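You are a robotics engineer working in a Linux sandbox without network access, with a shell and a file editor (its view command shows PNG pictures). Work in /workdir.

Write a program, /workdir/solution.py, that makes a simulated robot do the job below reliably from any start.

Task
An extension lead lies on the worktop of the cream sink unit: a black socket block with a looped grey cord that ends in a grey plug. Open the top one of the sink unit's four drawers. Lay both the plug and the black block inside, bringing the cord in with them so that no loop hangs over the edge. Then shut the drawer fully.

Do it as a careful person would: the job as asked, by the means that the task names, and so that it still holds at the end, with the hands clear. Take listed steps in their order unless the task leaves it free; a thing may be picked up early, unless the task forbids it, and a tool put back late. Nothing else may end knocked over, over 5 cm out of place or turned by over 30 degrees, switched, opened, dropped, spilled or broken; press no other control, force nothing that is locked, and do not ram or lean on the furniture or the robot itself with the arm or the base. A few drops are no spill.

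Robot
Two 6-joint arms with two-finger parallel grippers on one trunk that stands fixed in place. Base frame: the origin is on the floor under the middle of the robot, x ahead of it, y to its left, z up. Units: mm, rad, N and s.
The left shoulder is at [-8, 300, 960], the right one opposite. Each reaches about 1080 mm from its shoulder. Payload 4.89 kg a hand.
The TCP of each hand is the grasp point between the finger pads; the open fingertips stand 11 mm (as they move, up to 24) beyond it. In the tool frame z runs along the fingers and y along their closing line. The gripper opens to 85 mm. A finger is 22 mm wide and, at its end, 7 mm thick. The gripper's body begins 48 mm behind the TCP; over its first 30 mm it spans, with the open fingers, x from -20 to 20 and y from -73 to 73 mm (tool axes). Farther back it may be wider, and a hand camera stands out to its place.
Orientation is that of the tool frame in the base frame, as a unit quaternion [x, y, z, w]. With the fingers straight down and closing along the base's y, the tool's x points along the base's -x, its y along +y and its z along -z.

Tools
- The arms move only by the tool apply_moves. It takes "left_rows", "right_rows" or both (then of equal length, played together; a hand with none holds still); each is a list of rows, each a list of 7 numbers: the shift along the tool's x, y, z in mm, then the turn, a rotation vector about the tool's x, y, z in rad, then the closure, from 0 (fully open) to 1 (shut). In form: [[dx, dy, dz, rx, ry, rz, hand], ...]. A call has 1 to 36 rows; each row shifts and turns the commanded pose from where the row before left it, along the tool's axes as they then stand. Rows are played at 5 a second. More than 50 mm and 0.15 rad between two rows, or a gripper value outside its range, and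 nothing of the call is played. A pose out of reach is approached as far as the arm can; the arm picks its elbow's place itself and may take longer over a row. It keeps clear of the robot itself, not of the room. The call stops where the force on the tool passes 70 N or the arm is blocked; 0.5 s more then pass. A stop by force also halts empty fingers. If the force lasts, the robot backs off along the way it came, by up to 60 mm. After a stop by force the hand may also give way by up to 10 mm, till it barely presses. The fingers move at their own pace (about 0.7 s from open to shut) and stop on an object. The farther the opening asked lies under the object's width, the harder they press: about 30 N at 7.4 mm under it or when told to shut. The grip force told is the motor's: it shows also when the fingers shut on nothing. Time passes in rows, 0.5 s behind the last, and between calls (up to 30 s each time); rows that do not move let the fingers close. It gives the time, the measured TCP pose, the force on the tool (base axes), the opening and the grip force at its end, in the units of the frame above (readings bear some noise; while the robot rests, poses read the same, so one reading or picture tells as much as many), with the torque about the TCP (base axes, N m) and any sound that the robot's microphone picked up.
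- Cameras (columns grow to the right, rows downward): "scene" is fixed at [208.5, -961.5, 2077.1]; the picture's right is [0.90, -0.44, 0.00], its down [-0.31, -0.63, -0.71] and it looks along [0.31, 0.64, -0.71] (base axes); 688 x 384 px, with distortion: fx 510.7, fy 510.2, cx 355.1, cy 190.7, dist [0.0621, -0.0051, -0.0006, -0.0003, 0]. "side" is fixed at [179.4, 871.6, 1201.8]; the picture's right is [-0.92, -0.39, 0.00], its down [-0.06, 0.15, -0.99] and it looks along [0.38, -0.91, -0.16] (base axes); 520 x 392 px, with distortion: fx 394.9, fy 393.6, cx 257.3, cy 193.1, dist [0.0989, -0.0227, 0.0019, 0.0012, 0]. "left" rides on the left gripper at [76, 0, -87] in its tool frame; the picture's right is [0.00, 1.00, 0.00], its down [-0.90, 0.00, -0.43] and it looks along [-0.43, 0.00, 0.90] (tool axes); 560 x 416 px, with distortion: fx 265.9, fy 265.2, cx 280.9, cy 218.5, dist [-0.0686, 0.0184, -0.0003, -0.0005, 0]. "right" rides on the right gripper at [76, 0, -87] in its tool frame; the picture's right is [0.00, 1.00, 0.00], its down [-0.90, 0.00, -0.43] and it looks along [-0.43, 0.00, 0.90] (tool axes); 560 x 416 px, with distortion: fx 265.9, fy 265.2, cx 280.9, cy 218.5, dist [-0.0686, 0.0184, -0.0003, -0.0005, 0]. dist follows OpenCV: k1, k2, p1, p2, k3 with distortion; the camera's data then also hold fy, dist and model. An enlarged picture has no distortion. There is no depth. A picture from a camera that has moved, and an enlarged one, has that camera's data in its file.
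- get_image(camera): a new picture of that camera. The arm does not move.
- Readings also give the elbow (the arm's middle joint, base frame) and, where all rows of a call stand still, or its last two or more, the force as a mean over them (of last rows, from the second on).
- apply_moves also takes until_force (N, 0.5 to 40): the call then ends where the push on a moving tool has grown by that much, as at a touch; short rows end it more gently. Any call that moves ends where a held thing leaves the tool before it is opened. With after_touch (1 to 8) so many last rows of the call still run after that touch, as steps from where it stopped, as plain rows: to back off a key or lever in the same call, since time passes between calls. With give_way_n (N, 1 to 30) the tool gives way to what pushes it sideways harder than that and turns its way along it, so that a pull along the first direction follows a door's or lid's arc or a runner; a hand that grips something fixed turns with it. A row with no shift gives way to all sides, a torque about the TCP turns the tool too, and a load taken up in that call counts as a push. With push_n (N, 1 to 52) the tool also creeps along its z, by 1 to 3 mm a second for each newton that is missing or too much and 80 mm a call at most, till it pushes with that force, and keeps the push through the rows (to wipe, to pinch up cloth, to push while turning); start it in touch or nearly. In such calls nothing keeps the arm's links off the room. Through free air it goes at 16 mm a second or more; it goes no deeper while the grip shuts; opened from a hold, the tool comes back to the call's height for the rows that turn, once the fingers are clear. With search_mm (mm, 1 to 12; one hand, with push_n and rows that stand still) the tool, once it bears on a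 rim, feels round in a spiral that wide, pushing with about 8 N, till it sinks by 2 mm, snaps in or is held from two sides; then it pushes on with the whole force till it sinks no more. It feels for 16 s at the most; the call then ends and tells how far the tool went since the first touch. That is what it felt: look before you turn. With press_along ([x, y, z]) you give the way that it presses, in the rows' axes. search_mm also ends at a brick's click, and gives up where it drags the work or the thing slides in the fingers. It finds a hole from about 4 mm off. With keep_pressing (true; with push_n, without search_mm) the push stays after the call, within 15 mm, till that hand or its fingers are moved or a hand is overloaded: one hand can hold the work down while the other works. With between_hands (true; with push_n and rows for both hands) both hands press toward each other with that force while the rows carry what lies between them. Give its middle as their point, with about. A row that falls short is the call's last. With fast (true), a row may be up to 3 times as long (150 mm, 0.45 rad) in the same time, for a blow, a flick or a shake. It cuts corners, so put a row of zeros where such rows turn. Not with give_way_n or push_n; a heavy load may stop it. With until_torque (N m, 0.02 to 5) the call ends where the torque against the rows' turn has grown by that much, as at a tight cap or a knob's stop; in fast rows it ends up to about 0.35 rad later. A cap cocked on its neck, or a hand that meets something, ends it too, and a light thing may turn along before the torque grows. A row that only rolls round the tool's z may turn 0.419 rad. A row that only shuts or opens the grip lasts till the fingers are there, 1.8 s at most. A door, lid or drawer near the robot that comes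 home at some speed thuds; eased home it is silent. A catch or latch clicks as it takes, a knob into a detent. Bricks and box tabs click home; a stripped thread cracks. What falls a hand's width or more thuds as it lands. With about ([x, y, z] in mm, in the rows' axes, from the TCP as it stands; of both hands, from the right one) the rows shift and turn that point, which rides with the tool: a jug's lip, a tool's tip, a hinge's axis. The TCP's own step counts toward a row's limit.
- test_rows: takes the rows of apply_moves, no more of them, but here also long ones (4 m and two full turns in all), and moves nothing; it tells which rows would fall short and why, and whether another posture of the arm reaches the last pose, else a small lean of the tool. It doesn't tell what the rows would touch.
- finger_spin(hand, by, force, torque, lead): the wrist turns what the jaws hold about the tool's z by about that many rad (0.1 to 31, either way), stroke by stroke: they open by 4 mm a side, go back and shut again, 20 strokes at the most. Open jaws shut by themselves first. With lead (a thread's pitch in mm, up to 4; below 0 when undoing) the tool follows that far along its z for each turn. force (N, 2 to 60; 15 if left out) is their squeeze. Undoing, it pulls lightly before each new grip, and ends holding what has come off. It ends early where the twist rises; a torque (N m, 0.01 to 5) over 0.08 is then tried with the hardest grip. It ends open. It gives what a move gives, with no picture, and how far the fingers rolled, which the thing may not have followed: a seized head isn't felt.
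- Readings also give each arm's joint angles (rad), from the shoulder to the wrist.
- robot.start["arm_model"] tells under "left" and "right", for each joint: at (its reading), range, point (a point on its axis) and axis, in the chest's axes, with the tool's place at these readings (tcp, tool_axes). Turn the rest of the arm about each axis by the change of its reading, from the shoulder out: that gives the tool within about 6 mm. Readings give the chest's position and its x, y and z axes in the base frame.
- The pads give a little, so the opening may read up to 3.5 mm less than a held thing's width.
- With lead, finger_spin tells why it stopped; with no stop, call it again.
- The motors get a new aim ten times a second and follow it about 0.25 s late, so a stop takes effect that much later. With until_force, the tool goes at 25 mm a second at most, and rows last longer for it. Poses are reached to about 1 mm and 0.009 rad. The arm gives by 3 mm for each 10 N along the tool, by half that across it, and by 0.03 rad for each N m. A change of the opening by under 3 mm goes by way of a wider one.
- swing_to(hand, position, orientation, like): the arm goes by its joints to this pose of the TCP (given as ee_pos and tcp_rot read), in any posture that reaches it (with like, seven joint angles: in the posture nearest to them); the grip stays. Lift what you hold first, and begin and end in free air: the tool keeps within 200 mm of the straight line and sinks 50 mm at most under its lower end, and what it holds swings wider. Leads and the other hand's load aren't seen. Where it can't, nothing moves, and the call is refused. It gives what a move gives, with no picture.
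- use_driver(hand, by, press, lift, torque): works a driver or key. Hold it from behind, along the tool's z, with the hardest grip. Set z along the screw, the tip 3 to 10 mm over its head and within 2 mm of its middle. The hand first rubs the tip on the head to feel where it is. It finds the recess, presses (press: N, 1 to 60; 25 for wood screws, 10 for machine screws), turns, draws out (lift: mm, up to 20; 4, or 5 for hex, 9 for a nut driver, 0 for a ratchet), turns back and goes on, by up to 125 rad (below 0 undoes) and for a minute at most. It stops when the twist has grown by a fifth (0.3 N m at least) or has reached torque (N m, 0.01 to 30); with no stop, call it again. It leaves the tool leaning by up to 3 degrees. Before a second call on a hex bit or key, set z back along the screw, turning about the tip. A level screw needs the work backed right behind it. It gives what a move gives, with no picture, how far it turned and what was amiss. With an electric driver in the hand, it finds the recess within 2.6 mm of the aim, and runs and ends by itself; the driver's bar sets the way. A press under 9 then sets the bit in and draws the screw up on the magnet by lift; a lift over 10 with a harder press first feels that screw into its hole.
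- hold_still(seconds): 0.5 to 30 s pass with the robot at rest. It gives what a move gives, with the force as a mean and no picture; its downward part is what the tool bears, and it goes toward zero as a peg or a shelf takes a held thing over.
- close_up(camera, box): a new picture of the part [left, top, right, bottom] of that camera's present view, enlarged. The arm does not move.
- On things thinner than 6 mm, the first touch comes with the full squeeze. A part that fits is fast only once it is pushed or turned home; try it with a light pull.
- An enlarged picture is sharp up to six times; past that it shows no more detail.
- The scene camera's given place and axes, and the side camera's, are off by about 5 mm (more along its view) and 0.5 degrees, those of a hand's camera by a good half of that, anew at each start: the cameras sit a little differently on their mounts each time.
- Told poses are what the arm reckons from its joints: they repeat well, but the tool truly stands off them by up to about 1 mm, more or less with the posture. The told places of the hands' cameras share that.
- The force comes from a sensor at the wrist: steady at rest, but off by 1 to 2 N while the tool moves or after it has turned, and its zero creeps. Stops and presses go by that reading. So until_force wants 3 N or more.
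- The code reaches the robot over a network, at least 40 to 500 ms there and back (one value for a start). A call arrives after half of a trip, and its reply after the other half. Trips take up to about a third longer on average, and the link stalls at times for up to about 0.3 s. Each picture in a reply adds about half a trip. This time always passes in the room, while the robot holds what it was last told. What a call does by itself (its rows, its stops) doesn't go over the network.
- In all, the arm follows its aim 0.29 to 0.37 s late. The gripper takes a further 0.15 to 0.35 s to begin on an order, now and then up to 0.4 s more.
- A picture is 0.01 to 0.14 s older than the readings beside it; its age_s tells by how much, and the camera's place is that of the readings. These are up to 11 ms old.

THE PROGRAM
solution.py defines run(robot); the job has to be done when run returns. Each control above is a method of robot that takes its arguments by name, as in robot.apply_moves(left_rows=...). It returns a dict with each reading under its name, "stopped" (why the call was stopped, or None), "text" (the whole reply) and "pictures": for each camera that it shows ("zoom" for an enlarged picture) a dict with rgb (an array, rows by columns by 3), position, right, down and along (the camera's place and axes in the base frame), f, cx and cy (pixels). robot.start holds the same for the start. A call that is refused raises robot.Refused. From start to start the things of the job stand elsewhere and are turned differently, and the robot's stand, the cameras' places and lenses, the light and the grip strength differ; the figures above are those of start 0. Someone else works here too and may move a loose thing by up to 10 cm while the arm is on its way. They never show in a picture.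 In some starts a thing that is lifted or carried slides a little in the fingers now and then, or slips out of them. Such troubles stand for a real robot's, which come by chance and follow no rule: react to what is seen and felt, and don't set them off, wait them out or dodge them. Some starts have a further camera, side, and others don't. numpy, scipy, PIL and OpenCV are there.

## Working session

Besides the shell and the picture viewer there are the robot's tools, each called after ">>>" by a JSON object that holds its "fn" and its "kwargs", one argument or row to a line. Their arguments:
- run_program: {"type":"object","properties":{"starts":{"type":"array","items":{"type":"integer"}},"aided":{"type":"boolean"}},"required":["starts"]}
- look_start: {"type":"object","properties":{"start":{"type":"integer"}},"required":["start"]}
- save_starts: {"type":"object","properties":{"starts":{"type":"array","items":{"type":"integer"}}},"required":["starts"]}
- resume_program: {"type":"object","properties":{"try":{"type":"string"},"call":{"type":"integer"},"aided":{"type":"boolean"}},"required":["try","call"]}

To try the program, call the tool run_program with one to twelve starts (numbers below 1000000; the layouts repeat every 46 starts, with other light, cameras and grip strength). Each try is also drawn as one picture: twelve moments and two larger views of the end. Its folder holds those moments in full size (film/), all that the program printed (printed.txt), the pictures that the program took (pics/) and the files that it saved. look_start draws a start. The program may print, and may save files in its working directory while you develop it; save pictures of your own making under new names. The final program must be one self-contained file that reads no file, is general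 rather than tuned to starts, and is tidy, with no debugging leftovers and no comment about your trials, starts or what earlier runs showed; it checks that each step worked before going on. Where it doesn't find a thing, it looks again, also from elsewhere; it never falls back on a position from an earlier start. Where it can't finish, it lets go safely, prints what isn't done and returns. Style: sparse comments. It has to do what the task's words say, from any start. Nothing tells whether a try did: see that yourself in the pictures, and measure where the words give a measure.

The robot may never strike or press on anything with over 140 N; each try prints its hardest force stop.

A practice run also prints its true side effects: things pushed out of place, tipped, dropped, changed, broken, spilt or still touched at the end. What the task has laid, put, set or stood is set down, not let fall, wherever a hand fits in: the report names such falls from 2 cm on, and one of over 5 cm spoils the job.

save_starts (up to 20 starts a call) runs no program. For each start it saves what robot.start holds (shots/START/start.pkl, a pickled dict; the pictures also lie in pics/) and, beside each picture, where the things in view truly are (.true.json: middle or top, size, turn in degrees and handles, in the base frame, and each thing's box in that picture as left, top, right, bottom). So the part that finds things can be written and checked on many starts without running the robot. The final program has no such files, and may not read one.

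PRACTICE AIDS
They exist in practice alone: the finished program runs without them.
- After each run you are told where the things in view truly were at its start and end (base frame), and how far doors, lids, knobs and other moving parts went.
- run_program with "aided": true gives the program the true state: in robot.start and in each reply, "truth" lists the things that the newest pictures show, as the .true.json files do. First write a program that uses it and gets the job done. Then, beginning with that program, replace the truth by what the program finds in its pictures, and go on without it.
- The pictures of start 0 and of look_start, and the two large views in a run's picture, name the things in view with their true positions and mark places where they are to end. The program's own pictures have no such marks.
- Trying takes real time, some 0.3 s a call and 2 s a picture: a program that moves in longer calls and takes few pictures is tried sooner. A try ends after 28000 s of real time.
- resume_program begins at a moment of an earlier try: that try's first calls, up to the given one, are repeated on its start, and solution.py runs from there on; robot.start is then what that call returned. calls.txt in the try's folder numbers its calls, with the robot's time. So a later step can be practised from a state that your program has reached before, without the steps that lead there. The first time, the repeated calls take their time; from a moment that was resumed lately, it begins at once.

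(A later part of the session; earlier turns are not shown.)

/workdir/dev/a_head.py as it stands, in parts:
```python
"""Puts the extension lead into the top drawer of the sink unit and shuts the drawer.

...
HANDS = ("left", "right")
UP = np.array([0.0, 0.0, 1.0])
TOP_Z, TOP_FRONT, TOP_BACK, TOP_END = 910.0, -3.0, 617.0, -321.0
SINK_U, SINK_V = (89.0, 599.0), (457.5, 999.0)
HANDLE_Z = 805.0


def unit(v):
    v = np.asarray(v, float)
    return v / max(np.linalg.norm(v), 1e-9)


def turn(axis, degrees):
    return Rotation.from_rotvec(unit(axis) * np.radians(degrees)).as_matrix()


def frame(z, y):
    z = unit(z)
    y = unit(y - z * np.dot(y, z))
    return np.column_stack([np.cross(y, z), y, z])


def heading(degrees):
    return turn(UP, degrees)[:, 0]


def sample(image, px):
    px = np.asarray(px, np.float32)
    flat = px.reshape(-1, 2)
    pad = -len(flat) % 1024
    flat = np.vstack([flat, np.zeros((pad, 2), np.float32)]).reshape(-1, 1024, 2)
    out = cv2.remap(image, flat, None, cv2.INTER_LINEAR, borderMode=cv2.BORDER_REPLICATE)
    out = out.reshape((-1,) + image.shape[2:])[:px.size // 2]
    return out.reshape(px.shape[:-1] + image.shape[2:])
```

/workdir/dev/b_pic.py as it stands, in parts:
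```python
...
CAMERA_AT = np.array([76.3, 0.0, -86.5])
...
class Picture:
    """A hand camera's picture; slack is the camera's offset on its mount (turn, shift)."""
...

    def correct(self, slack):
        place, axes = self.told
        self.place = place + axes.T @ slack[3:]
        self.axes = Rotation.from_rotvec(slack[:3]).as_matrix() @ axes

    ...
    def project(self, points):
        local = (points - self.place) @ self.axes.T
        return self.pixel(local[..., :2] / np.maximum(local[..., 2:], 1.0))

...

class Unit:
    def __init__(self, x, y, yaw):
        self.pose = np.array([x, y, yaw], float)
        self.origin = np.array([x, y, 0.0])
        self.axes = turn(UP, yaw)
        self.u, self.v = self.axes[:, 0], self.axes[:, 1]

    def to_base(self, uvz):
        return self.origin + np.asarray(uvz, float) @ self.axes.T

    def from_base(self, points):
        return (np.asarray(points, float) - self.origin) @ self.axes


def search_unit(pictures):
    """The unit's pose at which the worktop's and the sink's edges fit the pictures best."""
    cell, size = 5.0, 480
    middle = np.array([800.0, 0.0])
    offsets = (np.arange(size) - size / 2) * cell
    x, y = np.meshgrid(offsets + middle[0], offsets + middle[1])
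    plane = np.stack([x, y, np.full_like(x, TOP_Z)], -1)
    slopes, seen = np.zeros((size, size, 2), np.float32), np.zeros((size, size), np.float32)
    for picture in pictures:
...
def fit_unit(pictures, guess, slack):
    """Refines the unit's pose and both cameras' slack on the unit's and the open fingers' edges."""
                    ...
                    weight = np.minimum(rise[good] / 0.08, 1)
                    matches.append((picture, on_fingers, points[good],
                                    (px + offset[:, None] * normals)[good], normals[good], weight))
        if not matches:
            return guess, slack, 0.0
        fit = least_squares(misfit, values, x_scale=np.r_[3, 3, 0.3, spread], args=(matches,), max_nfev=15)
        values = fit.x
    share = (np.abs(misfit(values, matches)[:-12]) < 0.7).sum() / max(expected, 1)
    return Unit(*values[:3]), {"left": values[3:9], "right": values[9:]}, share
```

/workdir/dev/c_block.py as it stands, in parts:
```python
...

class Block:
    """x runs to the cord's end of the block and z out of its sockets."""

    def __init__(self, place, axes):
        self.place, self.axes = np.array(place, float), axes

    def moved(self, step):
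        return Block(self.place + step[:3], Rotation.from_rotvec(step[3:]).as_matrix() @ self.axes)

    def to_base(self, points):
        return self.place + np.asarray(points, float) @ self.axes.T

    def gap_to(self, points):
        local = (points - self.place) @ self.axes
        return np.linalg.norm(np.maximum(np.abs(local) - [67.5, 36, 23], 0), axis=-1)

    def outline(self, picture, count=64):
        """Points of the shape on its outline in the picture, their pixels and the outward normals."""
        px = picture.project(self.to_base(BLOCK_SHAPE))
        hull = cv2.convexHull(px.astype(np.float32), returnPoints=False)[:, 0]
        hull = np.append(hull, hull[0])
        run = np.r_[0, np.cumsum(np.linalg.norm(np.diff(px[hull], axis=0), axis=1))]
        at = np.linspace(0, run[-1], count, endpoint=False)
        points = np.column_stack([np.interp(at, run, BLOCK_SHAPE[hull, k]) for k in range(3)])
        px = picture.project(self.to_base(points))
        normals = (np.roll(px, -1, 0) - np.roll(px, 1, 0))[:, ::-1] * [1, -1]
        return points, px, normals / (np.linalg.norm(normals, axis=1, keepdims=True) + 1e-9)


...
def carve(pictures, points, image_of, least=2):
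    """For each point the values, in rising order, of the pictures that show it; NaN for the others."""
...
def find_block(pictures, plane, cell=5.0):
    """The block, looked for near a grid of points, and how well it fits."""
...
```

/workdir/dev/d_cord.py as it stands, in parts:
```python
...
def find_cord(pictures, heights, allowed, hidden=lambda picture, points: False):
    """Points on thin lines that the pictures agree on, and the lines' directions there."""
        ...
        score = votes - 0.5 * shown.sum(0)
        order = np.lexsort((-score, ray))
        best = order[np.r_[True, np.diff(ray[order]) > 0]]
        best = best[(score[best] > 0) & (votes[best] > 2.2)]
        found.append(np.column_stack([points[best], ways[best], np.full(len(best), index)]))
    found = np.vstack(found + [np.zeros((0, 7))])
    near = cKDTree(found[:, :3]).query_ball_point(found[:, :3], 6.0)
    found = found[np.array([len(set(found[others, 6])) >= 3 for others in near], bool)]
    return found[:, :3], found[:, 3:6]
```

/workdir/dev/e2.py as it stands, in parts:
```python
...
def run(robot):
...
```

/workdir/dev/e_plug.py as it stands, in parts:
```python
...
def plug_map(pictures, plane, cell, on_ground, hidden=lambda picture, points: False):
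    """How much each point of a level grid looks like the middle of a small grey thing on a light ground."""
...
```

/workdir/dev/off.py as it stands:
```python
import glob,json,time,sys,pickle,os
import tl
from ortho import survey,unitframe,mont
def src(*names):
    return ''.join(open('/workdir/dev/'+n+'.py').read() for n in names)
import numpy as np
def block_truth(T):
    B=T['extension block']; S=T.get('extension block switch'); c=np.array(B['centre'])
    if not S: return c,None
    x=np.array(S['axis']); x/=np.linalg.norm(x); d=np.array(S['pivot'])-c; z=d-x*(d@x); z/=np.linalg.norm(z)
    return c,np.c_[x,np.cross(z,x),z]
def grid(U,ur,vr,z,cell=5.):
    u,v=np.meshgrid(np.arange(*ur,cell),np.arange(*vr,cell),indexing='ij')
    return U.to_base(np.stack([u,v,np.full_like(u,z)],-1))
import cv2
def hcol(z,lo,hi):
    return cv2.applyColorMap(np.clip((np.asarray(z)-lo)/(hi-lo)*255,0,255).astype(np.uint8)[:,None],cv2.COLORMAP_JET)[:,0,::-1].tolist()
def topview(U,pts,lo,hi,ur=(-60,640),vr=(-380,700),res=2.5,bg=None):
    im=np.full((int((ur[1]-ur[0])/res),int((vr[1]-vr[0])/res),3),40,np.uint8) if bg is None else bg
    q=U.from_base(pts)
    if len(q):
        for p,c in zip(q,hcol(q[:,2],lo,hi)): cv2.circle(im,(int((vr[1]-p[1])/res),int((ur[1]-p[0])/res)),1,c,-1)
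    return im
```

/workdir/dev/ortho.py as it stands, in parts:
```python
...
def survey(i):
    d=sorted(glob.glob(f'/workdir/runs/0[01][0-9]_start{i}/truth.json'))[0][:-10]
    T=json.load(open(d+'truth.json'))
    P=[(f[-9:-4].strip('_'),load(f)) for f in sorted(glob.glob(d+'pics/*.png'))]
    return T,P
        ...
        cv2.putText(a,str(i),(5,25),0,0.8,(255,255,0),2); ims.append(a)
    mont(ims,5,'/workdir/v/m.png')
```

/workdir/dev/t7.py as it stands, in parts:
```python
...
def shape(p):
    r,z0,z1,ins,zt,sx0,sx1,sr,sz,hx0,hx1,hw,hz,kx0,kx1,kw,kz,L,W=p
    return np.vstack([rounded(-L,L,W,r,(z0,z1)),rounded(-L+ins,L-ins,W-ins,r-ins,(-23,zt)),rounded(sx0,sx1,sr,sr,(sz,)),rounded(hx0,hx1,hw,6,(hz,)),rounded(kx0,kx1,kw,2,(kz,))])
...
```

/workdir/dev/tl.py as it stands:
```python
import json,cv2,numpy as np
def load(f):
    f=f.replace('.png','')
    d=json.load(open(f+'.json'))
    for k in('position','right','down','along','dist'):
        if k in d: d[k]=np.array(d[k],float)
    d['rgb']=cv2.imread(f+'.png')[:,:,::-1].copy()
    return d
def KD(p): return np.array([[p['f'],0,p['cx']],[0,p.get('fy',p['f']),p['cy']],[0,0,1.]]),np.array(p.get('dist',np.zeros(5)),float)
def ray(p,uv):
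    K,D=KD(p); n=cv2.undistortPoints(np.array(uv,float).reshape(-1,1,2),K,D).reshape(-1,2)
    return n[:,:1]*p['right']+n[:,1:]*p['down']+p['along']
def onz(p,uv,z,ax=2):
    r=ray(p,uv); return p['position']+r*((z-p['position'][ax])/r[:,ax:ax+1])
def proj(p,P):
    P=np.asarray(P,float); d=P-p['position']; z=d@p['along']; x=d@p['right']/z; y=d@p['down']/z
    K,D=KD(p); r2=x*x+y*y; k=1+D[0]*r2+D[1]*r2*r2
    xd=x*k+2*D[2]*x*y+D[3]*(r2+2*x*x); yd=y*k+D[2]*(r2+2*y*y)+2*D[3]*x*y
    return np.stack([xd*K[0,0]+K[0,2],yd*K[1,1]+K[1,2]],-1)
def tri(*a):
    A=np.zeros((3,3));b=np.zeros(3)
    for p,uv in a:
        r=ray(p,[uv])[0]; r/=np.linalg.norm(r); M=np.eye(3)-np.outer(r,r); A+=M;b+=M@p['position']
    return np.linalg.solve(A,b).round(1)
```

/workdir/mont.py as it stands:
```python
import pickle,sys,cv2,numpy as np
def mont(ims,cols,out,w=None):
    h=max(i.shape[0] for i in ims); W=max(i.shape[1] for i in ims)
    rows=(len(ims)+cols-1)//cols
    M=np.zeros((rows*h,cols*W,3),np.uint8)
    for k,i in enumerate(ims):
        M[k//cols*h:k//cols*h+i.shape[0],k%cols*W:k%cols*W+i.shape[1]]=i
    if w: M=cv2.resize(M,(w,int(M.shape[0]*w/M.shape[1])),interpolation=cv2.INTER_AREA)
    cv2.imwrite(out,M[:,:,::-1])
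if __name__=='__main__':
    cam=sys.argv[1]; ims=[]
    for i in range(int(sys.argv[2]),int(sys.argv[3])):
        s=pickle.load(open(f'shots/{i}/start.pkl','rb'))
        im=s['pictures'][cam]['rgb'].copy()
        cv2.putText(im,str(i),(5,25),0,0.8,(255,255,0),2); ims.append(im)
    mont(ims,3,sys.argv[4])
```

```bash
cd /workdir/dev
python3 - <<'E'
s=open('d_cord.py').read()
s=s.replace("""    return found[:, :3], found[:, 3:6]
""","""    return chain_up(found[:, :3], found[:, 3:6])


def chain_up(points, ways, step=8.0):
    \"\"\"Follows the points along their directions; gives the longer runs as rows of evenly spaced points.\"\"\"
    if not len(points):
        return []
    tree, unused = cKDTree(points), np.ones(len(points), bool)
    chains = []
    for seed in np.argsort(-tree.query_ball_point(points, 8.0, return_length=True)):
        if not unused[seed]:
            continue
        halves, hits = [], 0
        for way in (ways[seed], -ways[seed]):
            place, half, missed = points[seed], [], 0
            while missed <= 2:
                ahead = place + way * step
                near = np.array(tree.query_ball_point(ahead, 7.0 + missed), int)
                near = near[unused[near] & (np.abs(ways[near] @ way) > 0.7)]
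                missed = missed + 1 if len(near) < 3 else 0
                if not missed:
                    own = unit(np.sign(ways[near] @ way) @ ways[near])
                    aside = points[near].mean(0) - ahead
                    ahead = ahead + aside - own * np.dot(aside, own)
                    unused[near[(points[near] - ahead) @ own < 0]] = False
                    way, hits = unit(own + 0.5 * unit(ahead - place)), hits + 1
                place = ahead
                half.append(place)
            halves.append(half[:-missed])
        unused[seed] = False
        chain = np.array(halves[0][::-1] + [points[seed]] + halves[1])
        if hits >= max(4, 0.6 * len(chain)):
            unused[np.concatenate(tree.query_ball_point(chain, 6.0)).astype(int)] = False
            chains.append(ndimage.gaussian_filter1d(chain, 0.7, axis=0, mode="nearest"))
    return chains
""")
open('d_cord.py','w').write(s)
E
cat >> off.py <<'E'
def chainview(U,chains,lo,hi,ur=(-60,640),vr=(-380,700),res=2.5,bg=None):
    im=np.full((int((ur[1]-ur[0])/res),int((vr[1]-vr[0])/res),3),40,np.uint8) if bg is None else bg
    for ch in chains:
        q=U.from_base(ch); px=[(int((vr[1]-p[1])/res),int((ur[1]-p[0])/res)) for p in q]
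        for a,b,c in zip(px,px[1:],hcol(q[:,2],lo,hi)): cv2.line(im,a,b,c,2)
        for e in (px[0],px[-1]): cv2.circle(im,e,2,(255,255,255),-1)
    return im
E
cat > t8.py <<'E'
from off import *
import ortho
exec(src('a_head','b_pic','c_block','d_cord'))
cal=pickle.load(open('cal.pkl','rb'))
ims=[]
for i in map(int,sys.argv[1:]):
    T,P=survey(i); U=Unit(*cal[i][0])
    pics=[Picture(p,n,cal[i][1][n]) for n,p in P[4:] if n in HANDS]
    def allowed(p):
        q=U.from_base(p); return (q[:,0]>-40)&(q[:,0]<590)&(q[:,1]>-360)&(q[:,1]<560)
    t=time.time(); ch=find_cord(pics,np.arange(908,1060,3.),allowed)
    pl=grid(U,(-60,640),(-380,600),914,2.2)[::-1,::-1]
    bg=np.nan_to_num(np.nanmedian(carve(pics,pl,lambda p:p.grey,1),0)); bg=np.repeat(np.clip(bg*200,0,255).astype(np.uint8)[...,None],3,2).copy()
    tv=chainview(U,ch,905,1030,vr=(-380,600),res=2.2,bg=bg); cv2.putText(tv,'%d top%d L%d'%(i,T['extension lead']['top_z']-910,8*sum(len(c) for c in ch)),(5,25),0,0.7,(255,255,0),2)
    ims+=[tv]
mont(ims,5,'/workdir/v/m.png')
E
python3 t8.py 0 1 2 3 4 5 8 9 10 11 15 16 19 22 24 28 30 38 41 45 2>/dev/null
```

```text
(no output)
```

View /workdir/v/m.png

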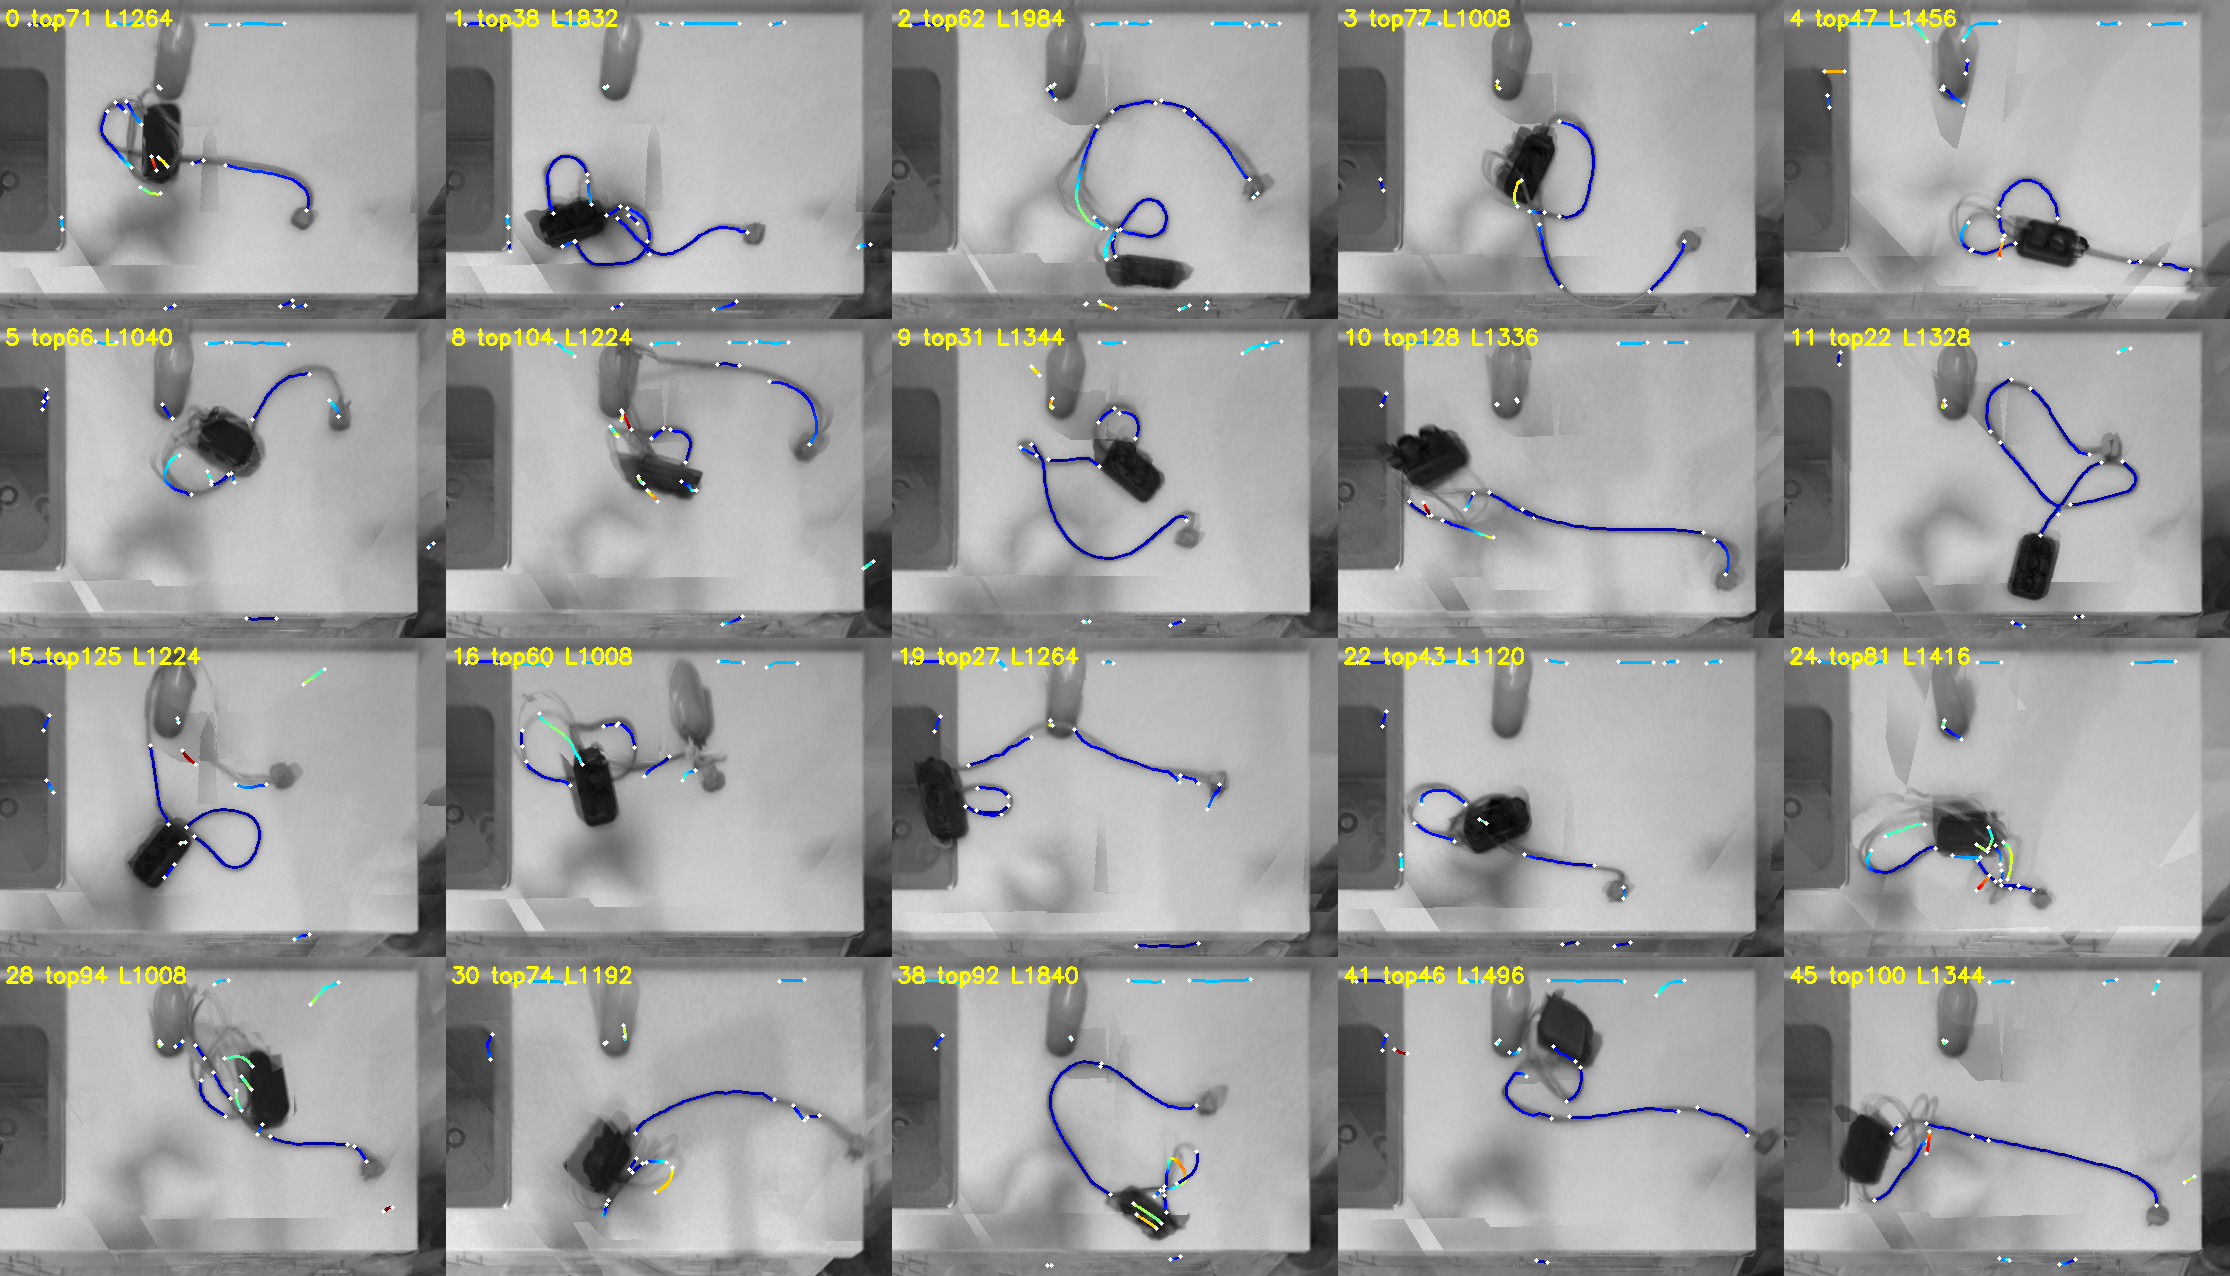

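```bash
cd /workdir/dev; python3 - <<'E'
s=open('a_head.py').read()
s=s.replace('''def sample(image, px):''','''def azimuth(way):
    return np.degrees(np.arctan2(way[1], way[0]))


def wrapped(degrees):
    return (degrees + 180) % 360 - 180


class Pose:
    def __init__(self, place, axes):
        self.place, self.axes = np.array(place, float), axes

    def to_base(self, points):
        return self.place + np.asarray(points, float) @ self.axes.T

    def from_base(self, points):
        return (np.asarray(points, float) - self.place) @ self.axes

    def shifted(self, by):
        return Pose(self.place + by, self.axes)

    def backed(self, length):
        return self.shifted(-length * self.axes[:, 2])

    def turned(self, axis, degrees, about=None):
        about, rotation = self.place if about is None else about, turn(axis, degrees)
        return Pose(about + rotation @ (self.place - about), rotation @ self.axes)

    def turn_to(self, other):
        return Rotation.from_matrix(other.axes @ self.axes.T).as_rotvec()

    def toward(self, other, share):
        return Pose(self.place + share * (other.place - self.place),
                    Rotation.from_rotvec(share * self.turn_to(other)).as_matrix() @ self.axes)


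def sample(image, px):''')
s=s.replace("HANDLE_Z = 805.0\n","""HANDLE_Z, FLOOR_Z, RIM_Z, PANEL_Z, ROOF_Z = 805.0, 768.0, 838.0, 872.0, 872.0
PANEL_U, INNER_U, INNER_V, FULL_TRAVEL = (40.0, 58.0), (70.0, 554.0), 257.0, 475.0
PLATFORM_X, PLATFORM_Z = 168.0, 797.0
""")
open('a_head.py','w').write(s)

s=open('b_pic.py').read()
a=s.index('class Unit:'); b=s.index('def search_unit')
s=s[:a]+'''class Unit(Pose):
    """The sink unit with its top drawer out by travel."""

    def __init__(self, x, y, yaw, travel=0.0):
        super().__init__([x, y, 0.0], turn(UP, yaw))
        self.pose, self.travel = np.array([x, y, yaw], float), travel
        self.u, self.v = self.axes[:, 0], self.axes[:, 1]

    @property
    def front(self):
        return INNER_U[0] - self.travel

    def boxes(self):
        out, wall = self.travel, INNER_V + 12
        return np.array([
            [(TOP_FRONT, TOP_END, ROOF_Z), (TOP_BACK, SINK_V[0] + 35, TOP_Z)],
            [(TOP_FRONT, TOP_END, ROOF_Z), (SINK_U[0] + 35, 1600, TOP_Z)],
            [(SINK_U[1] - 85, TOP_END, ROOF_Z), (TOP_BACK, 1600, TOP_Z)],
            [(PANEL_U[0] - out, -298, 700), (PANEL_U[1] - out, 298, PANEL_Z)],
            [(PANEL_U[1] - out, -wall, 700), (INNER_U[0] - out, wall, RIM_Z)],
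            [(PANEL_U[1] - out, -wall, 700), (PANEL_U[0], -INNER_V, RIM_Z)],
            [(PANEL_U[1] - out, INNER_V, 700), (PANEL_U[0], wall, RIM_Z)],
            [(PANEL_U[1] - out, -wall, 700), (INNER_U[1] - out, wall, FLOOR_Z)],
            [(PANEL_U[0], TOP_END + 20, 0), (TOP_BACK, -INNER_V, ROOF_Z)],
            [(PANEL_U[0], INNER_V, 0), (TOP_BACK, SINK_V[0] + 35, ROOF_Z)],
            [(PANEL_U[0], INNER_V, 0), (SINK_U[0] + 35, 1600, ROOF_Z)],
            [(TOP_BACK - 20, TOP_END, 0), (TOP_BACK + 100, 1600, TOP_Z + 30)],
            [(TOP_BACK, -1500, 0), (TOP_BACK + 100, 1600, 2500)]], float)

    def gap_to(self, points):
        """Distance of points from the furniture and the robot's platform; below zero inside them."""
        boxes = self.boxes()
        local = self.from_base(points)[..., None, :]
        out = np.maximum(boxes[:, 0] - local, local - boxes[:, 1])
        gaps = np.linalg.norm(np.maximum(out, 0), axis=-1) + np.minimum(out.max(-1), 0)
        return np.minimum(gaps.min(-1), np.maximum(points[..., 0] - PLATFORM_X, points[..., 2] - PLATFORM_Z))

    def hides(self, picture, points):
        eye = self.from_base(picture.place).astype(np.float32)
        steps = 1 / (self.from_base(points).astype(np.float32) - eye + 1e-4)
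        hidden = np.zeros(points.shape[:-1], bool)
        for low, high in self.boxes()[:7].astype(np.float32):
            one, other = (low - eye) * steps, (high - eye) * steps
            enter, leave = np.minimum(one, other).max(-1), np.maximum(one, other).min(-1)
            hidden |= (enter < leave) & (enter < 0.98) & (leave > 0)
        return hidden

    def grid(self, u_range, v_range, z, cell):
        u, v = np.meshgrid(np.arange(*u_range, cell), np.arange(*v_range, cell), indexing="ij")
        return self.to_base(np.stack([u, v, np.full_like(u, z)], -1))


'''+s[b:]
s=s.replace("return Unit(*values[:3]), {","return Unit(*values[:3], guess.travel), {")
s=s.replace('''    def correct(self, slack):''','''    def leave_out(self, middles, radii):
        for middle, radius in zip(middles, radii):
            depth = self.depth(middle)
            if depth > radius and np.linalg.norm(middle - self.place) < 2.2 * depth:
                size = 1.3 * radius * self.focal[0] * np.linalg.norm(middle - self.place) / depth ** 2
                cv2.circle(self.free, tuple(int(k) for k in self.project(middle)), int(size), 0, -1)

    def correct(self, slack):''')
open('b_pic.py','w').write(s)

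s=open('c_block.py').read()
a=s.index('class Block:'); b=s.index('    def outline')
s=s[:a]+'''class Block(Pose):
    """x runs to the cord's end of the block and z out of its sockets."""

    def moved(self, step):
        return Block(self.place + step[:3], Rotation.from_rotvec(step[3:]).as_matrix() @ self.axes)

    def gap_to(self, points):
        return np.linalg.norm(np.maximum(np.abs(self.from_base(points)) - [67.5, 36, 23], 0), axis=-1)

'''+s[b:]
open('c_block.py','w').write(s)
E
cat > f_body.py <<'E'


# ---------------------------------------------------------------- the arms

DOWN = frame(-UP, np.array([0.0, 1.0, 0.0]))
MIRROR = {"left": np.array([1.0, -1.0, 1.0]), "right": np.ones(3)}
SHOULDER = np.array([60.0, -420.0, 960.0])


def posture(hand, pose, stretch=800.0):
    """The wrist's roll and the places of the arm's outer joints, or None for a pose out of reach."""
    mirror = MIRROR[hand]
    x, z = pose.axes[:, 0] * mirror, pose.axes[:, 2] * mirror
    wrist = pose.place * mirror - 242 * z - SHOULDER
    radius = np.hypot(wrist[0], wrist[1])
    if radius < 210:
        return None
    out = heading(azimuth(wrist) - np.degrees(np.arcsin(134 / radius)))
    side = np.array([-out[1], out[0], 0.0])
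    if abs(z @ side) > 0.96:
        return None
    link = unit(np.cross(z, side))
    bend = wrist - 100 * link
    roll = np.degrees(np.arctan2(np.cross(x, link) @ z, -link @ x))
    if not 230 < np.hypot(bend @ out, bend[2]) < stretch or abs(roll) > 170:
        return None
    return roll, (np.array([wrist, bend, bend - 134 * side]) + SHOULDER) * mirror


def tip_of(gap):
    return 24 - 13 * (gap / 85) ** 2


def hand_spheres(gap):
    """Middles in the tool frame and radii of spheres that cover a hand; the first ten are the fingers."""
    half, tip = gap / 2, tip_of(gap)
    rows = [row for s in (1, -1) for row in (
        (-6.5, s * (half + 3.5), tip - 5, 5), (6.5, s * (half + 3.5), tip - 5, 5), (0, s * (half + 3.5), tip - 16, 9),
        (0, s * (half + 7), tip - 32, 12), (0, s * (half + 14), tip - 48, 15))]
    rows += [(0, s * (34 + half / 2), -63, 19) for s in (1, -1)]
    rows += [(0, 0, -78, 28), (0, 0, -115, 42), (0, 0, -160, 44), (0, 0, -205, 44),
             (82, 0, -99, 20), (55, 0, -120, 18), (-50, 0, -110, 22)]
    rows = np.array(rows, float)
    return rows[:, :3], rows[:, 3]


def closure_for(gap):
    return float(np.clip(1 - gap / 85, 0, 1))


class Body:
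    def __init__(self, robot):
        self.robot, self.now = robot, dict(robot.start)
        self.closure = {hand: closure_for(self.gap(hand)) for hand in HANDS}
        self.slack = {hand: np.zeros(6) for hand in HANDS}

    def pose(self, hand):
        return Pose(self.now[hand + "_ee_pos"], Rotation.from_quat(self.now[hand + "_tcp_rot"]).as_matrix())

    def gap(self, hand):
        return float(self.now[hand + "_finger_gap"])

    def force(self, hand):
        return np.array(self.now[hand + "_contact_force"], float)

    def play(self, rows, **options):
        for first in range(0, max(map(len, rows.values())), 36):
            reply = self.robot.apply_moves(**{hand + "_rows": own[first:first + 36] for hand, own in rows.items()},
                                           **options)
            self.now.update(reply)
            if reply["stopped"]:
                return False
        return True

    def follow(self, ways, step=40.0, **options):
        """Takes hands along equally many poses, in step with each other; tells whether nothing stopped them."""
        rows, last = {hand: [] for hand in ways}, {hand: self.pose(hand) for hand in ways}
        for poses in zip(*ways.values()):
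            goals = dict(zip(ways, poses))
            count = int(max(max(np.linalg.norm(goal.place - last[hand].place) / step,
                                np.linalg.norm(last[hand].turn_to(goal)) / min(0.13, step / 200))
                            for hand, goal in goals.items())) + 1
            for hand, goal in goals.items():
                start = last[hand]
                for k in range(1, count + 1):
                    pose, before = start.toward(goal, k / count), last[hand]
                    rows[hand].append([*map(float, before.from_base(pose.place)),
                                       *map(float, before.turn_to(pose) @ before.axes), self.closure[hand]])
                    last[hand] = pose
        return self.play(rows, **options)

    def go(self, hand, *poses, **options):
        return self.follow({hand: poses}, **options)

    def halfway(self, hand, goal):
        """The pose half way to a goal, turned the way round that the wrist allows."""
        start = self.pose(hand)
        middle = start.toward(goal, 0.5)
        ends = posture(hand, start, 900), posture(hand, goal, 900)
        if all(ends):
            roll = (ends[0][0] + ends[1][0]) / 2
            options = [(posture(hand, pose, 900), pose) for pose in (middle, middle.turned(middle.axes[:, 2], 180))]
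            return min(options, key=lambda option: abs(option[0][0] - roll) if option[0] else 150)[1]
        return middle

    def travel(self, goals):
        return self.follow({hand: [self.halfway(hand, goal), goal] for hand, goal in goals.items()})

    def grip(self, **gaps):
        self.closure.update({hand: closure_for(gap) for hand, gap in gaps.items()})
        self.play({hand: [[0.0] * 6 + [self.closure[hand]]] * 2 for hand in gaps})

    def picture(self, hand):
        picture = Picture(self.robot.get_image(camera=hand)["pictures"][hand], hand, self.slack[hand])
        other = HANDS[hand == "left"]
        middles, radii = hand_spheres(self.gap(other))
        picture.leave_out(self.pose(other).to_base(middles), radii)
        return picture


def view_pose(hand, eye, target, ahead):
    """A pose in reach, with the camera near eye, that has target in the clear part of the picture."""
    home = np.array([380.0, -280.0, 1330.0]) * MIRROR[hand]
    for share in np.linspace(0, 1, 26):
        place = eye + share * (home - eye)
        axes = frame(target - place, np.cross(UP, ahead)) @ turn((0, 1, 0), 12)
        pose = Pose(place - axes @ CAMERA_AT, axes)
        if posture(hand, pose, 785):
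            break
    return pose
E
cat > g_job.py <<'E'


# ---------------------------------------------------------------- the job

class Trouble(Exception):
    pass


# Camera places and targets (u, v, z) for the left and the right hand.
TOP_VIEWS = [(((-90, 440, 1370), (220, 280, 910)), ((-90, 30, 1370), (220, 30, 910))),
             (((-20, 150, 1370), (260, 170, 910)), ((-20, -250, 1340), (220, -120, 910))),
             (((170, 300, 1330), (290, 200, 910)), ((170, -90, 1330), (290, -30, 910)))]


class Job:
    def __init__(self, robot):
        self.body = Body(robot)
        self.unit = None
        self.block = self.plug = None
        self.chains, self.others = [], np.zeros((0, 3))
        self.pictures = []

    def pictures_from(self, views):
        pictures = []
        for pair in views:
            self.body.travel({hand: view_pose(hand, *self.unit.to_base(view), self.unit.u)
                              for hand, view in zip(HANDS, pair)})
            pictures += [self.body.picture(hand) for hand in HANDS]
        return pictures

    def calibrate(self, pictures):
        self.unit, self.body.slack, share = fit_unit(pictures, self.unit, self.body.slack)
        for picture in pictures:
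            picture.correct(self.body.slack[picture.hand])
        return share

    def find_unit(self):
        self.body.closure = {hand: 0.0 for hand in HANDS}
        pictures = []
        for x, yaw, lean in ((520, 0, 8), (480, 25, 20), (480, -25, 20)):
            axes = turn(UP, yaw) @ turn((0, 1, 0), -lean) @ DOWN
            self.body.travel({hand: Pose(np.array([x, -230, 1330]) * MIRROR[hand], axes) for hand in HANDS})
            pictures += [self.body.picture(hand) for hand in HANDS]
            self.unit = search_unit(pictures)
            if self.calibrate(pictures) > 0.75:
                return pictures
        raise Trouble("the sink unit was not found")

    # ------------------------------------------------------------ the drawer

    def handle_pose(self, travel):
        lean = np.interp(travel, (40, 150, 300), (70, 40, 32))
        return Pose(self.unit.to_base((-travel, 0, HANDLE_Z)),
                    self.unit.axes @ turn((0, 1, 0), -lean) @ DOWN @ turn(UP, 90))

    def widest_travel(self):
        for travel in np.arange(FULL_TRAVEL - 12, 0, -5):
            corners = self.unit.to_base([(-travel, 0, 0), (PANEL_U[0] - travel, 298, 0), (PANEL_U[0] - travel, -298, 0)])
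            if corners[0, 0] > PLATFORM_X + 45 and corners[1:, 0].min() > PLATFORM_X + 25:
                return travel
        return 0.0

    def take_handle(self, hand):
        grasp = self.handle_pose(self.unit.travel)
        self.body.closure[hand] = closure_for(38)
        above = Pose(grasp.place - 170 * self.unit.u * (self.unit.travel < 100) + 220 * UP, self.handle_pose(150).axes)
        self.body.travel({hand: above})
        self.body.go(hand, grasp.backed(70), grasp.backed(35))
        self.body.go(hand, grasp, until_force=10)
        self.body.grip(**{hand: 0})
        return 7 < self.body.gap(hand) < 17

    def slide(self, hand, goal, **options):
        start = self.unit.travel
        stops = np.linspace(start, goal, int(abs(goal - start) / 25) + 2)[1:]
        free = self.body.go(hand, *map(self.handle_pose, stops), **options)
        self.unit.travel = -self.unit.from_base(self.body.pose(hand).place)[0]
        return free

    def leave_handle(self, hand):
        self.body.grip(**{hand: 38})
        clear = self.body.pose(hand).backed(60)
        self.body.go(hand, clear, Pose(clear.place + 200 * UP, self.handle_pose(300).axes))
        self.body.closure[hand] = 0.0

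    def open_drawer(self):
        hand, goal = "right", self.widest_travel()
        for _ in range(3):
            if self.take_handle(hand):
                self.slide(hand, goal, step=27)
                if self.body.gap(hand) > 7 and self.unit.travel > goal - 30:
                    return self.leave_handle(hand)
            self.leave_handle(hand)
        raise Trouble("the drawer did not open")

    # ------------------------------------------------------------ looking for the lead

    def on_worktop(self, picture, points):
        local = self.unit.from_base(picture.place + (points - picture.place)
                                    * (TOP_Z - picture.place[2]) / (points[..., 2:] - picture.place[2]))
        return (np.abs(local[..., 0] - 300) < 300) & (local[..., 1] > TOP_END + 3) & (local[..., 1] < SINK_V[0] - 5)

    def find_plug(self, pictures, plane):
        score = plug_map(pictures, plane, 2.5, self.on_worktop)
        if self.block:
            score *= self.block.gap_to(plane) > 18
        best = np.unravel_index(np.argmax(score), score.shape)
        weights = np.maximum(score - 0.7 * score[best], 0) * (np.linalg.norm(plane - plane[best], axis=2) < 25)
        return np.average(plane.reshape(-1, 3), 0, weights.ravel() + 1e-12), score[best]

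    def find_others(self, pictures):
        """Columns over whatever coloured thing stands on the worktop."""
        def colourful(picture):
            colour = cv2.GaussianBlur(picture.rgb.astype(np.float32), (0, 0), 1.5) + 8
            colour /= np.median(colour[picture.grey > 0.7], 0)
            return colour.max(2) / colour.min(2)

        plane = self.unit.grid((20, 590), (TOP_END + 20, SINK_V[0]), TOP_Z + 40, 8.0)
        mask = np.nan_to_num(np.fmin.reduce(carve(pictures, plane, colourful))) > 1.35
        mask = cv2.morphologyEx(mask.astype(np.uint8), cv2.MORPH_OPEN, np.ones((4, 4))) > 0
        return np.vstack([plane[mask] + UP * z for z in range(-30, 125, 15)])

    def survey(self, earlier=()):
        pictures = self.pictures_from(TOP_VIEWS)
        self.calibrate([*earlier, *pictures])
        self.pictures = pictures
        self.block, fit = find_block(pictures, self.unit.grid((-40, 620), (-340, 500), TOP_Z + 23, 5.0))
        self.plug, score = self.find_plug(pictures, self.unit.grid((-40, 620), (-380, 500), TOP_Z + 25, 2.5))
        self.others = self.find_others(pictures)

        def allowed(points):
            local = self.unit.from_base(points)
            return (np.abs(local[:, 0] - 275) < 305) & (np.abs(local[:, 1] - 100) < 460) & (self.block.gap_to(points) > 0)

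        self.chains = find_cord(pictures, np.arange(TOP_Z - 2, TOP_Z + 140, 3.0), allowed)
        print("survey", fit, score)

    # ------------------------------------------------------------ grasps

    def clearance(self, hand, pose, gap):
        """Room left around the fingers and around the rest of the hand, or None if the pose is out of reach."""
        arm = posture(hand, pose)
        if not arm:
            return None
        middles, radii = hand_spheres(gap)
        points, radii = np.vstack([pose.to_base(middles), arm[1]]), np.r_[radii, 62, 62, 62]
        gaps = self.unit.gap_to(points) - radii
        if len(self.others):
            gaps = np.minimum(gaps, self.other_tree.query(points)[0] - radii - 12)
        return gaps[:10].min(), gaps[10:].min()

    def fits(self, hand, pose, gap, margin=8.0):
        room = self.clearance(hand, pose, gap)
        return bool(room) and room[0] > 1.5 and room[1] > margin

    def cord_in_way(self, pose, gap, width):
        if not self.chains:
            return 0.0
        x, y, z = np.abs(pose.from_base(np.vstack(self.chains)) * [1, 1, 0]).T[0], 0, 0
        local = pose.from_base(np.vstack(self.chains))
        x, y, z = np.abs(local[:, 0]), np.abs(local[:, 1]), local[:, 2]
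        fingers = (x < 17) & (y < gap / 2 + 13) & (y > width / 2 - 10) & (z < tip_of(width) + 3)
        return fingers.sum() + 0.2 * ((x < 25) & (y < 75) & (z < -45)).sum()

    def block_grasps(self, block):
        """Tool poses that take the block across its width or across its sockets: cost, pose, opening, width."""
        x, y, z = block.axes.T
        options = []
        top = np.sign(z[2])
        for along in (0, -12, 12, -24, 24, -36):
            for rise in (0, 5):
                options.append((abs(along) / 20 + rise / 10, block.to_base((along, 0, -10 + top * (2 + rise))), -top * z, y, 85, 72))
        top = np.sign(y[2])
        for along in (8, -38):
            for rise in (8, 14, 20):
                options.append((abs(along) / 20 + rise / 15, block.to_base((along, top * rise, 0)), -top * y, z, 66, 46))
        for cost, place, approach, closing, gap, width in options:
            if approach[2] > -0.5:
                continue
            level = unit(closing * [1, 1, 0])
            slant = np.degrees(np.arcsin(closing[2]))
            for skew in (0, 8, 16):
                if skew > abs(slant) + 4:
                    break
                line = unit(level + UP * np.tan(np.radians(slant - np.sign(slant) * min(skew, abs(slant)))))
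                for lean in (0, 12, -12, 24, -24, 36, -36, 48, -48):
                    for flip in (1, -1):
                        axes = turn(line, lean) @ frame(-UP, flip * line)
                        if abs(line[2]) > 0.2:
                            axes = turn(line, lean) @ frame(-UP - line * (-UP @ line), flip * line)
                        else:
                            axes = turn(line, lean) @ frame(-UP - line * (-UP @ line), flip * line)
                        yield cost + abs(lean) / 15 + (skew / 12) ** 2, Pose(place, axes), gap, width

    def plug_exit(self):
        """The level direction in which the cord leaves the plug."""
        ends = [run for chain in self.chains for run in (chain, chain[::-1])]
        best = min(ends, key=lambda run: np.linalg.norm(run[0] - self.plug), default=None)
        if best is None or np.linalg.norm(best[0] - self.plug) > 70:
            return unit((self.block.place - self.plug) * [1, 1, 0])
        near = best[np.argmin(np.abs(np.linalg.norm((best - self.plug)[:6, :2], axis=1) - 30))]
        return unit((near - self.plug) * [1, 1, 0])

    def plug_grasps(self):
        across = np.cross(UP, self.plug_exit())
        for spin in (0, 15, -15, 30, -30, 45, -45):
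            line = turn(UP, spin) @ across
            for lean in (0, 12, -12, 24, -24, 36, -36, 48, -48):
                for skew in (0, 10, -10, 20, -20):
                    for rise in (0, 5):
                        for flip in (1, -1):
                            axes = turn(np.cross(UP, line), skew) @ turn(line, lean) @ frame(-UP, flip * line)
                            cost = (spin / 25) ** 2 + abs(lean) / 30 + (skew / 14) ** 2 + rise / 6
                            yield cost, Pose(self.plug + UP * (rise - 1), axes), 70, 40

    def best_grasps(self, hand, options, count=12):
        self.other_tree = cKDTree(self.others)
        rated = sorted(((cost + 0.7 * self.cord_in_way(pose, gap, width), pose, gap, width)
                        for cost, pose, gap, width in options if posture(hand, pose)), key=lambda option: option[0])
        good = []
        for option in rated:
            _, pose, gap, width = option
            if all(self.fits(hand, pose.backed(back), opening) for back, opening in ((0, gap), (0, width), (50, gap), (110, gap))):
                good.append(option)
                if len(good) == count:
                    break
        return good
E
cat > t11.py <<'E'
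from off import *
exec(src('a_head','b_pic','c_block','d_cord','e_plug','f_body','g_job'))
np.set_printoptions(precision=1,suppress=True,linewidth=200)
cal=pickle.load(open('cal.pkl','rb')); S={}
for i in range(46):
    T,P=survey(i); J=Job.__new__(Job); J.unit=Unit(*cal[i][0]); J.block=None
    pics=[Picture(p,n,cal[i][1][n]) for n,p in P[4:] if n in HANDS]
    J.pictures_from=lambda v:pics; J.calibrate=lambda p:1
    J.unit.travel=J.widest_travel(); J.survey()
    S[i]=(cal[i][0],J.unit.travel,J.block.place,J.block.axes,J.plug,J.chains,J.others)
pickle.dump(S,open('scenes.pkl','wb'))
E
python3 t11.py >/dev/null
cat > t12.py <<'E'
from off import *
exec(src('a_head','b_pic','c_block','d_cord','e_plug','f_body','g_job'))
np.set_printoptions(precision=0,suppress=True,linewidth=200)
S=pickle.load(open('scenes.pkl','rb'))
for i in range(46):
    T,P=survey(i); J=Job.__new__(Job); s=S[i]; J.unit=Unit(*s[0],s[1]); J.block=Block(s[2],s[3]); J.plug,J.chains,J.others=s[4:]
    t=time.time()
    def d(g): return '---' if not g else 'c%.1f tilt%2.0f w%d'%(g[0][0],np.degrees(np.arccos(-g[0][1].axes[2,2])),g[0][3])
    b=J.best_grasps('left',J.block_grasps(J.block)); p=J.best_grasps('right',J.plug_grasps())
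    print(i,'T%d'%s[1],'B',d(b),'| P',d(p),'exit err %d'%wrapped(azimuth(J.plug_exit())-T['extension plug']['yaw']),'oth',len(J.others)//11,J.unit.from_base(J.others.mean(0))[:2] if len(J.others) else '','hd',[h[0] for h in HANDS if all(posture(h,J.handle_pose(k)) and posture(h,J.handle_pose(k).backed(70)) for k in np.linspace(0,s[1],10))],'%.1fs'%(time.time()-t))
E
python3 t12.py
```

```text
0 T463 B c3.2 tilt25 w72 | P c0.0 tilt 0 w40 exit err 2 oth 48 [459. 234.] hd ['l'] 0.5s
1 T463 B c1.6 tilt 0 w72 | P c0.0 tilt 0 w40 exit err -12 oth 55 [464. 234.] hd ['l'] 0.5s
2 T413 B c1.3 tilt39 w46 | P c1.1 tilt 0 w40 exit err -132 oth 55 [464. 234.] hd ['l', 'r'] 0.7s
3 T363 B c0.5 tilt 0 w72 | P c0.0 tilt 0 w40 exit err 0 oth 51 [466. 235.] hd ['l', 'r'] 0.5s
4 T463 B c0.0 tilt 2 w72 | P c1.2 tilt36 w40 exit err 11 oth 64 [474. 240.] hd ['l'] 0.4s
5 T463 B --- | P c2.0 tilt48 w40 exit err 3 oth 56 [463. 235.] hd ['l', 'r'] 0.5s
6 T463 B --- | P c2.9 tilt12 w40 exit err 0 oth 51 [462. 238.] hd ['l'] 0.4s
7 T363 B c0.5 tilt 2 w72 | P c0.0 tilt 0 w40 exit err 84 oth 51 [466. 235.] hd ['l', 'r'] 0.5s
8 T363 B c2.3 tilt35 w46 | P c0.4 tilt12 w40 exit err -1 oth 0  hd ['l', 'r'] 0.6s
9 T368 B c4.8 tilt48 w72 | P c0.0 tilt 0 w40 exit err 11 oth 56 [463. 235.] hd ['l', 'r'] 0.5s
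10 T463 B c1.5 tilt18 w72 | P c0.0 tilt 0 w40 exit err 1 oth 60 [466. 236.] hd ['l', 'r'] 0.7s
11 T363 B c0.5 tilt 2 w72 | P c2.0 tilt48 w40 exit err 40 oth 51 [466. 235.] hd ['l', 'r'] 0.4s
12 T363 B c0.5 tilt 0 w72 | P c0.0 tilt 0 w40 exit err -5 oth 54 [469. 236.] hd ['l'] 0.5s
13 T463 B c0.5 tilt 2 w72 | P c2.0 tilt48 w40 exit err 1 oth 56 [463. 235.] hd ['l', 'r'] 0.4s
14 T463 B c1.3 tilt12 w72 | P c3.0 tilt48 w40 exit err -33 oth 54 [462. 236.] hd ['l', 'r'] 0.4s
15 T363 B c0.5 tilt 1 w72 | P c1.2 tilt24 w40 exit err -11 oth 39 [473. 233.] hd ['l'] 0.5s
16 T463 B c1.6 tilt24 w72 | P c1.6 tilt36 w40 exit err 30 oth 91 [466.  68.] hd ['l', 'r'] 0.4s
17 T463 B c0.4 tilt30 w72 | P c1.3 tilt10 w40 exit err -12 oth 55 [464. 234.] hd ['l', 'r'] 0.7s
18 T463 B c3.4 tilt24 w72 | P c2.6 tilt36 w40 exit err -7 oth 51 [466. 235.] hd ['l'] 0.4s
19 T463 B c2.2 tilt25 w72 | P c6.9 tilt48 w40 exit err -120 oth 51 [462. 238.] hd ['l'] 0.4s
20 T463 B c2.9 tilt36 w72 | P c6.2 tilt49 w40 exit err 2 oth 102 [549. 191.] hd ['l'] 0.4s
21 T463 B c0.5 tilt 3 w72 | P c0.0 tilt 0 w40 exit err -9 oth 54 [462. 236.] hd ['l', 'r'] 0.4s
22 T463 B c1.6 tilt24 w72 | P c1.8 tilt 0 w40 exit err -94 oth 56 [463. 235.] hd ['l'] 0.4s
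23 T413 B --- | P c1.2 tilt24 w40 exit err -7 oth 51 [465. 235.] hd ['l'] 0.4s
24 T463 B c0.0 tilt 6 w72 | P c1.2 tilt24 w40 exit err -7 oth 54 [465. 238.] hd ['r'] 0.4s
25 T463 B c1.3 tilt12 w72 | P c2.1 tilt26 w40 exit err 5 oth 55 [462. 236.] hd ['l', 'r'] 0.4s
26 T463 B c0.0 tilt 1 w72 | P c4.8 tilt48 w40 exit err 7 oth 49 [459. 235.] hd ['l', 'r'] 0.4s
27 T363 B c0.3 tilt 1 w72 | P c0.0 tilt 0 w40 exit err -10 oth 51 [466. 235.] hd ['l', 'r'] 0.4s
28 T363 B c1.2 tilt12 w72 | P c0.0 tilt 0 w40 exit err -3 oth 51 [466. 235.] hd ['l', 'r'] 0.5s
29 T413 B c0.8 tilt13 w72 | P c0.0 tilt 0 w40 exit err 4 oth 48 [460. 234.] hd ['l'] 0.5s
30 T463 B c1.7 tilt12 w46 | P c0.4 tilt12 w40 exit err -47 oth 54 [462. 236.] hd ['r'] 0.4s
31 T463 B c1.3 tilt12 w72 | P c2.6 tilt36 w40 exit err -102 oth 57 [463. 234.] hd ['l'] 0.5s
32 T463 B c0.0 tilt 2 w72 | P c0.0 tilt 0 w40 exit err -15 oth 48 [458. 235.] hd ['l', 'r'] 0.5s
33 T463 B --- | P c0.4 tilt 0 w40 exit err -18 oth 58 [465. 236.] hd ['l'] 0.5s
34 T363 B c0.0 tilt 1 w72 | P c1.2 tilt12 w40 exit err -93 oth 76 [538. 254.] hd ['l', 'r'] 0.4s
35 T463 B c1.3 tilt12 w72 | P c1.2 tilt36 w40 exit err 18 oth 54 [462. 236.] hd ['l', 'r'] 0.4s
36 T463 B --- | P --- exit err -35 oth 50 [470. 230.] hd ['l'] 0.3s
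37 T463 B c1.3 tilt12 w72 | P c3.3 tilt37 w40 exit err -80 oth 58 [462. 238.] hd ['l', 'r'] 0.4s
38 T363 B c2.9 tilt 6 w46 | P c0.4 tilt12 w40 exit err -9 oth 51 [466. 235.] hd ['l'] 0.5s
39 T463 B c0.5 tilt 1 w72 | P c1.6 tilt48 w40 exit err 132 oth 42 [464. 238.] hd ['r'] 0.4s
40 T463 B c0.5 tilt 2 w72 | P c1.6 tilt36 w40 exit err -5 oth 48 [460. 234.] hd ['l', 'r'] 0.4s
41 T463 B --- | P c0.4 tilt12 w40 exit err -37 oth 56 [463. 235.] hd ['l', 'r'] 0.6s
42 T363 B c0.5 tilt 1 w72 | P c1.6 tilt36 w40 exit err -1 oth 51 [466. 235.] hd ['l', 'r'] 0.4s
43 T413 B c1.7 tilt12 w46 | P c2.5 tilt26 w40 exit err 33 oth 50 [466. 235.] hd ['l'] 0.4s
44 T413 B c0.0 tilt 5 w72 | P c0.0 tilt 0 w40 exit err -6 oth 59 [466. 235.] hd ['l', 'r'] 0.5s
45 T363 B c0.0 tilt22 w72 | P c0.0 tilt 0 w40 exit err -1 oth 51 [466. 235.] hd ['l', 'r'] 0.6s
```

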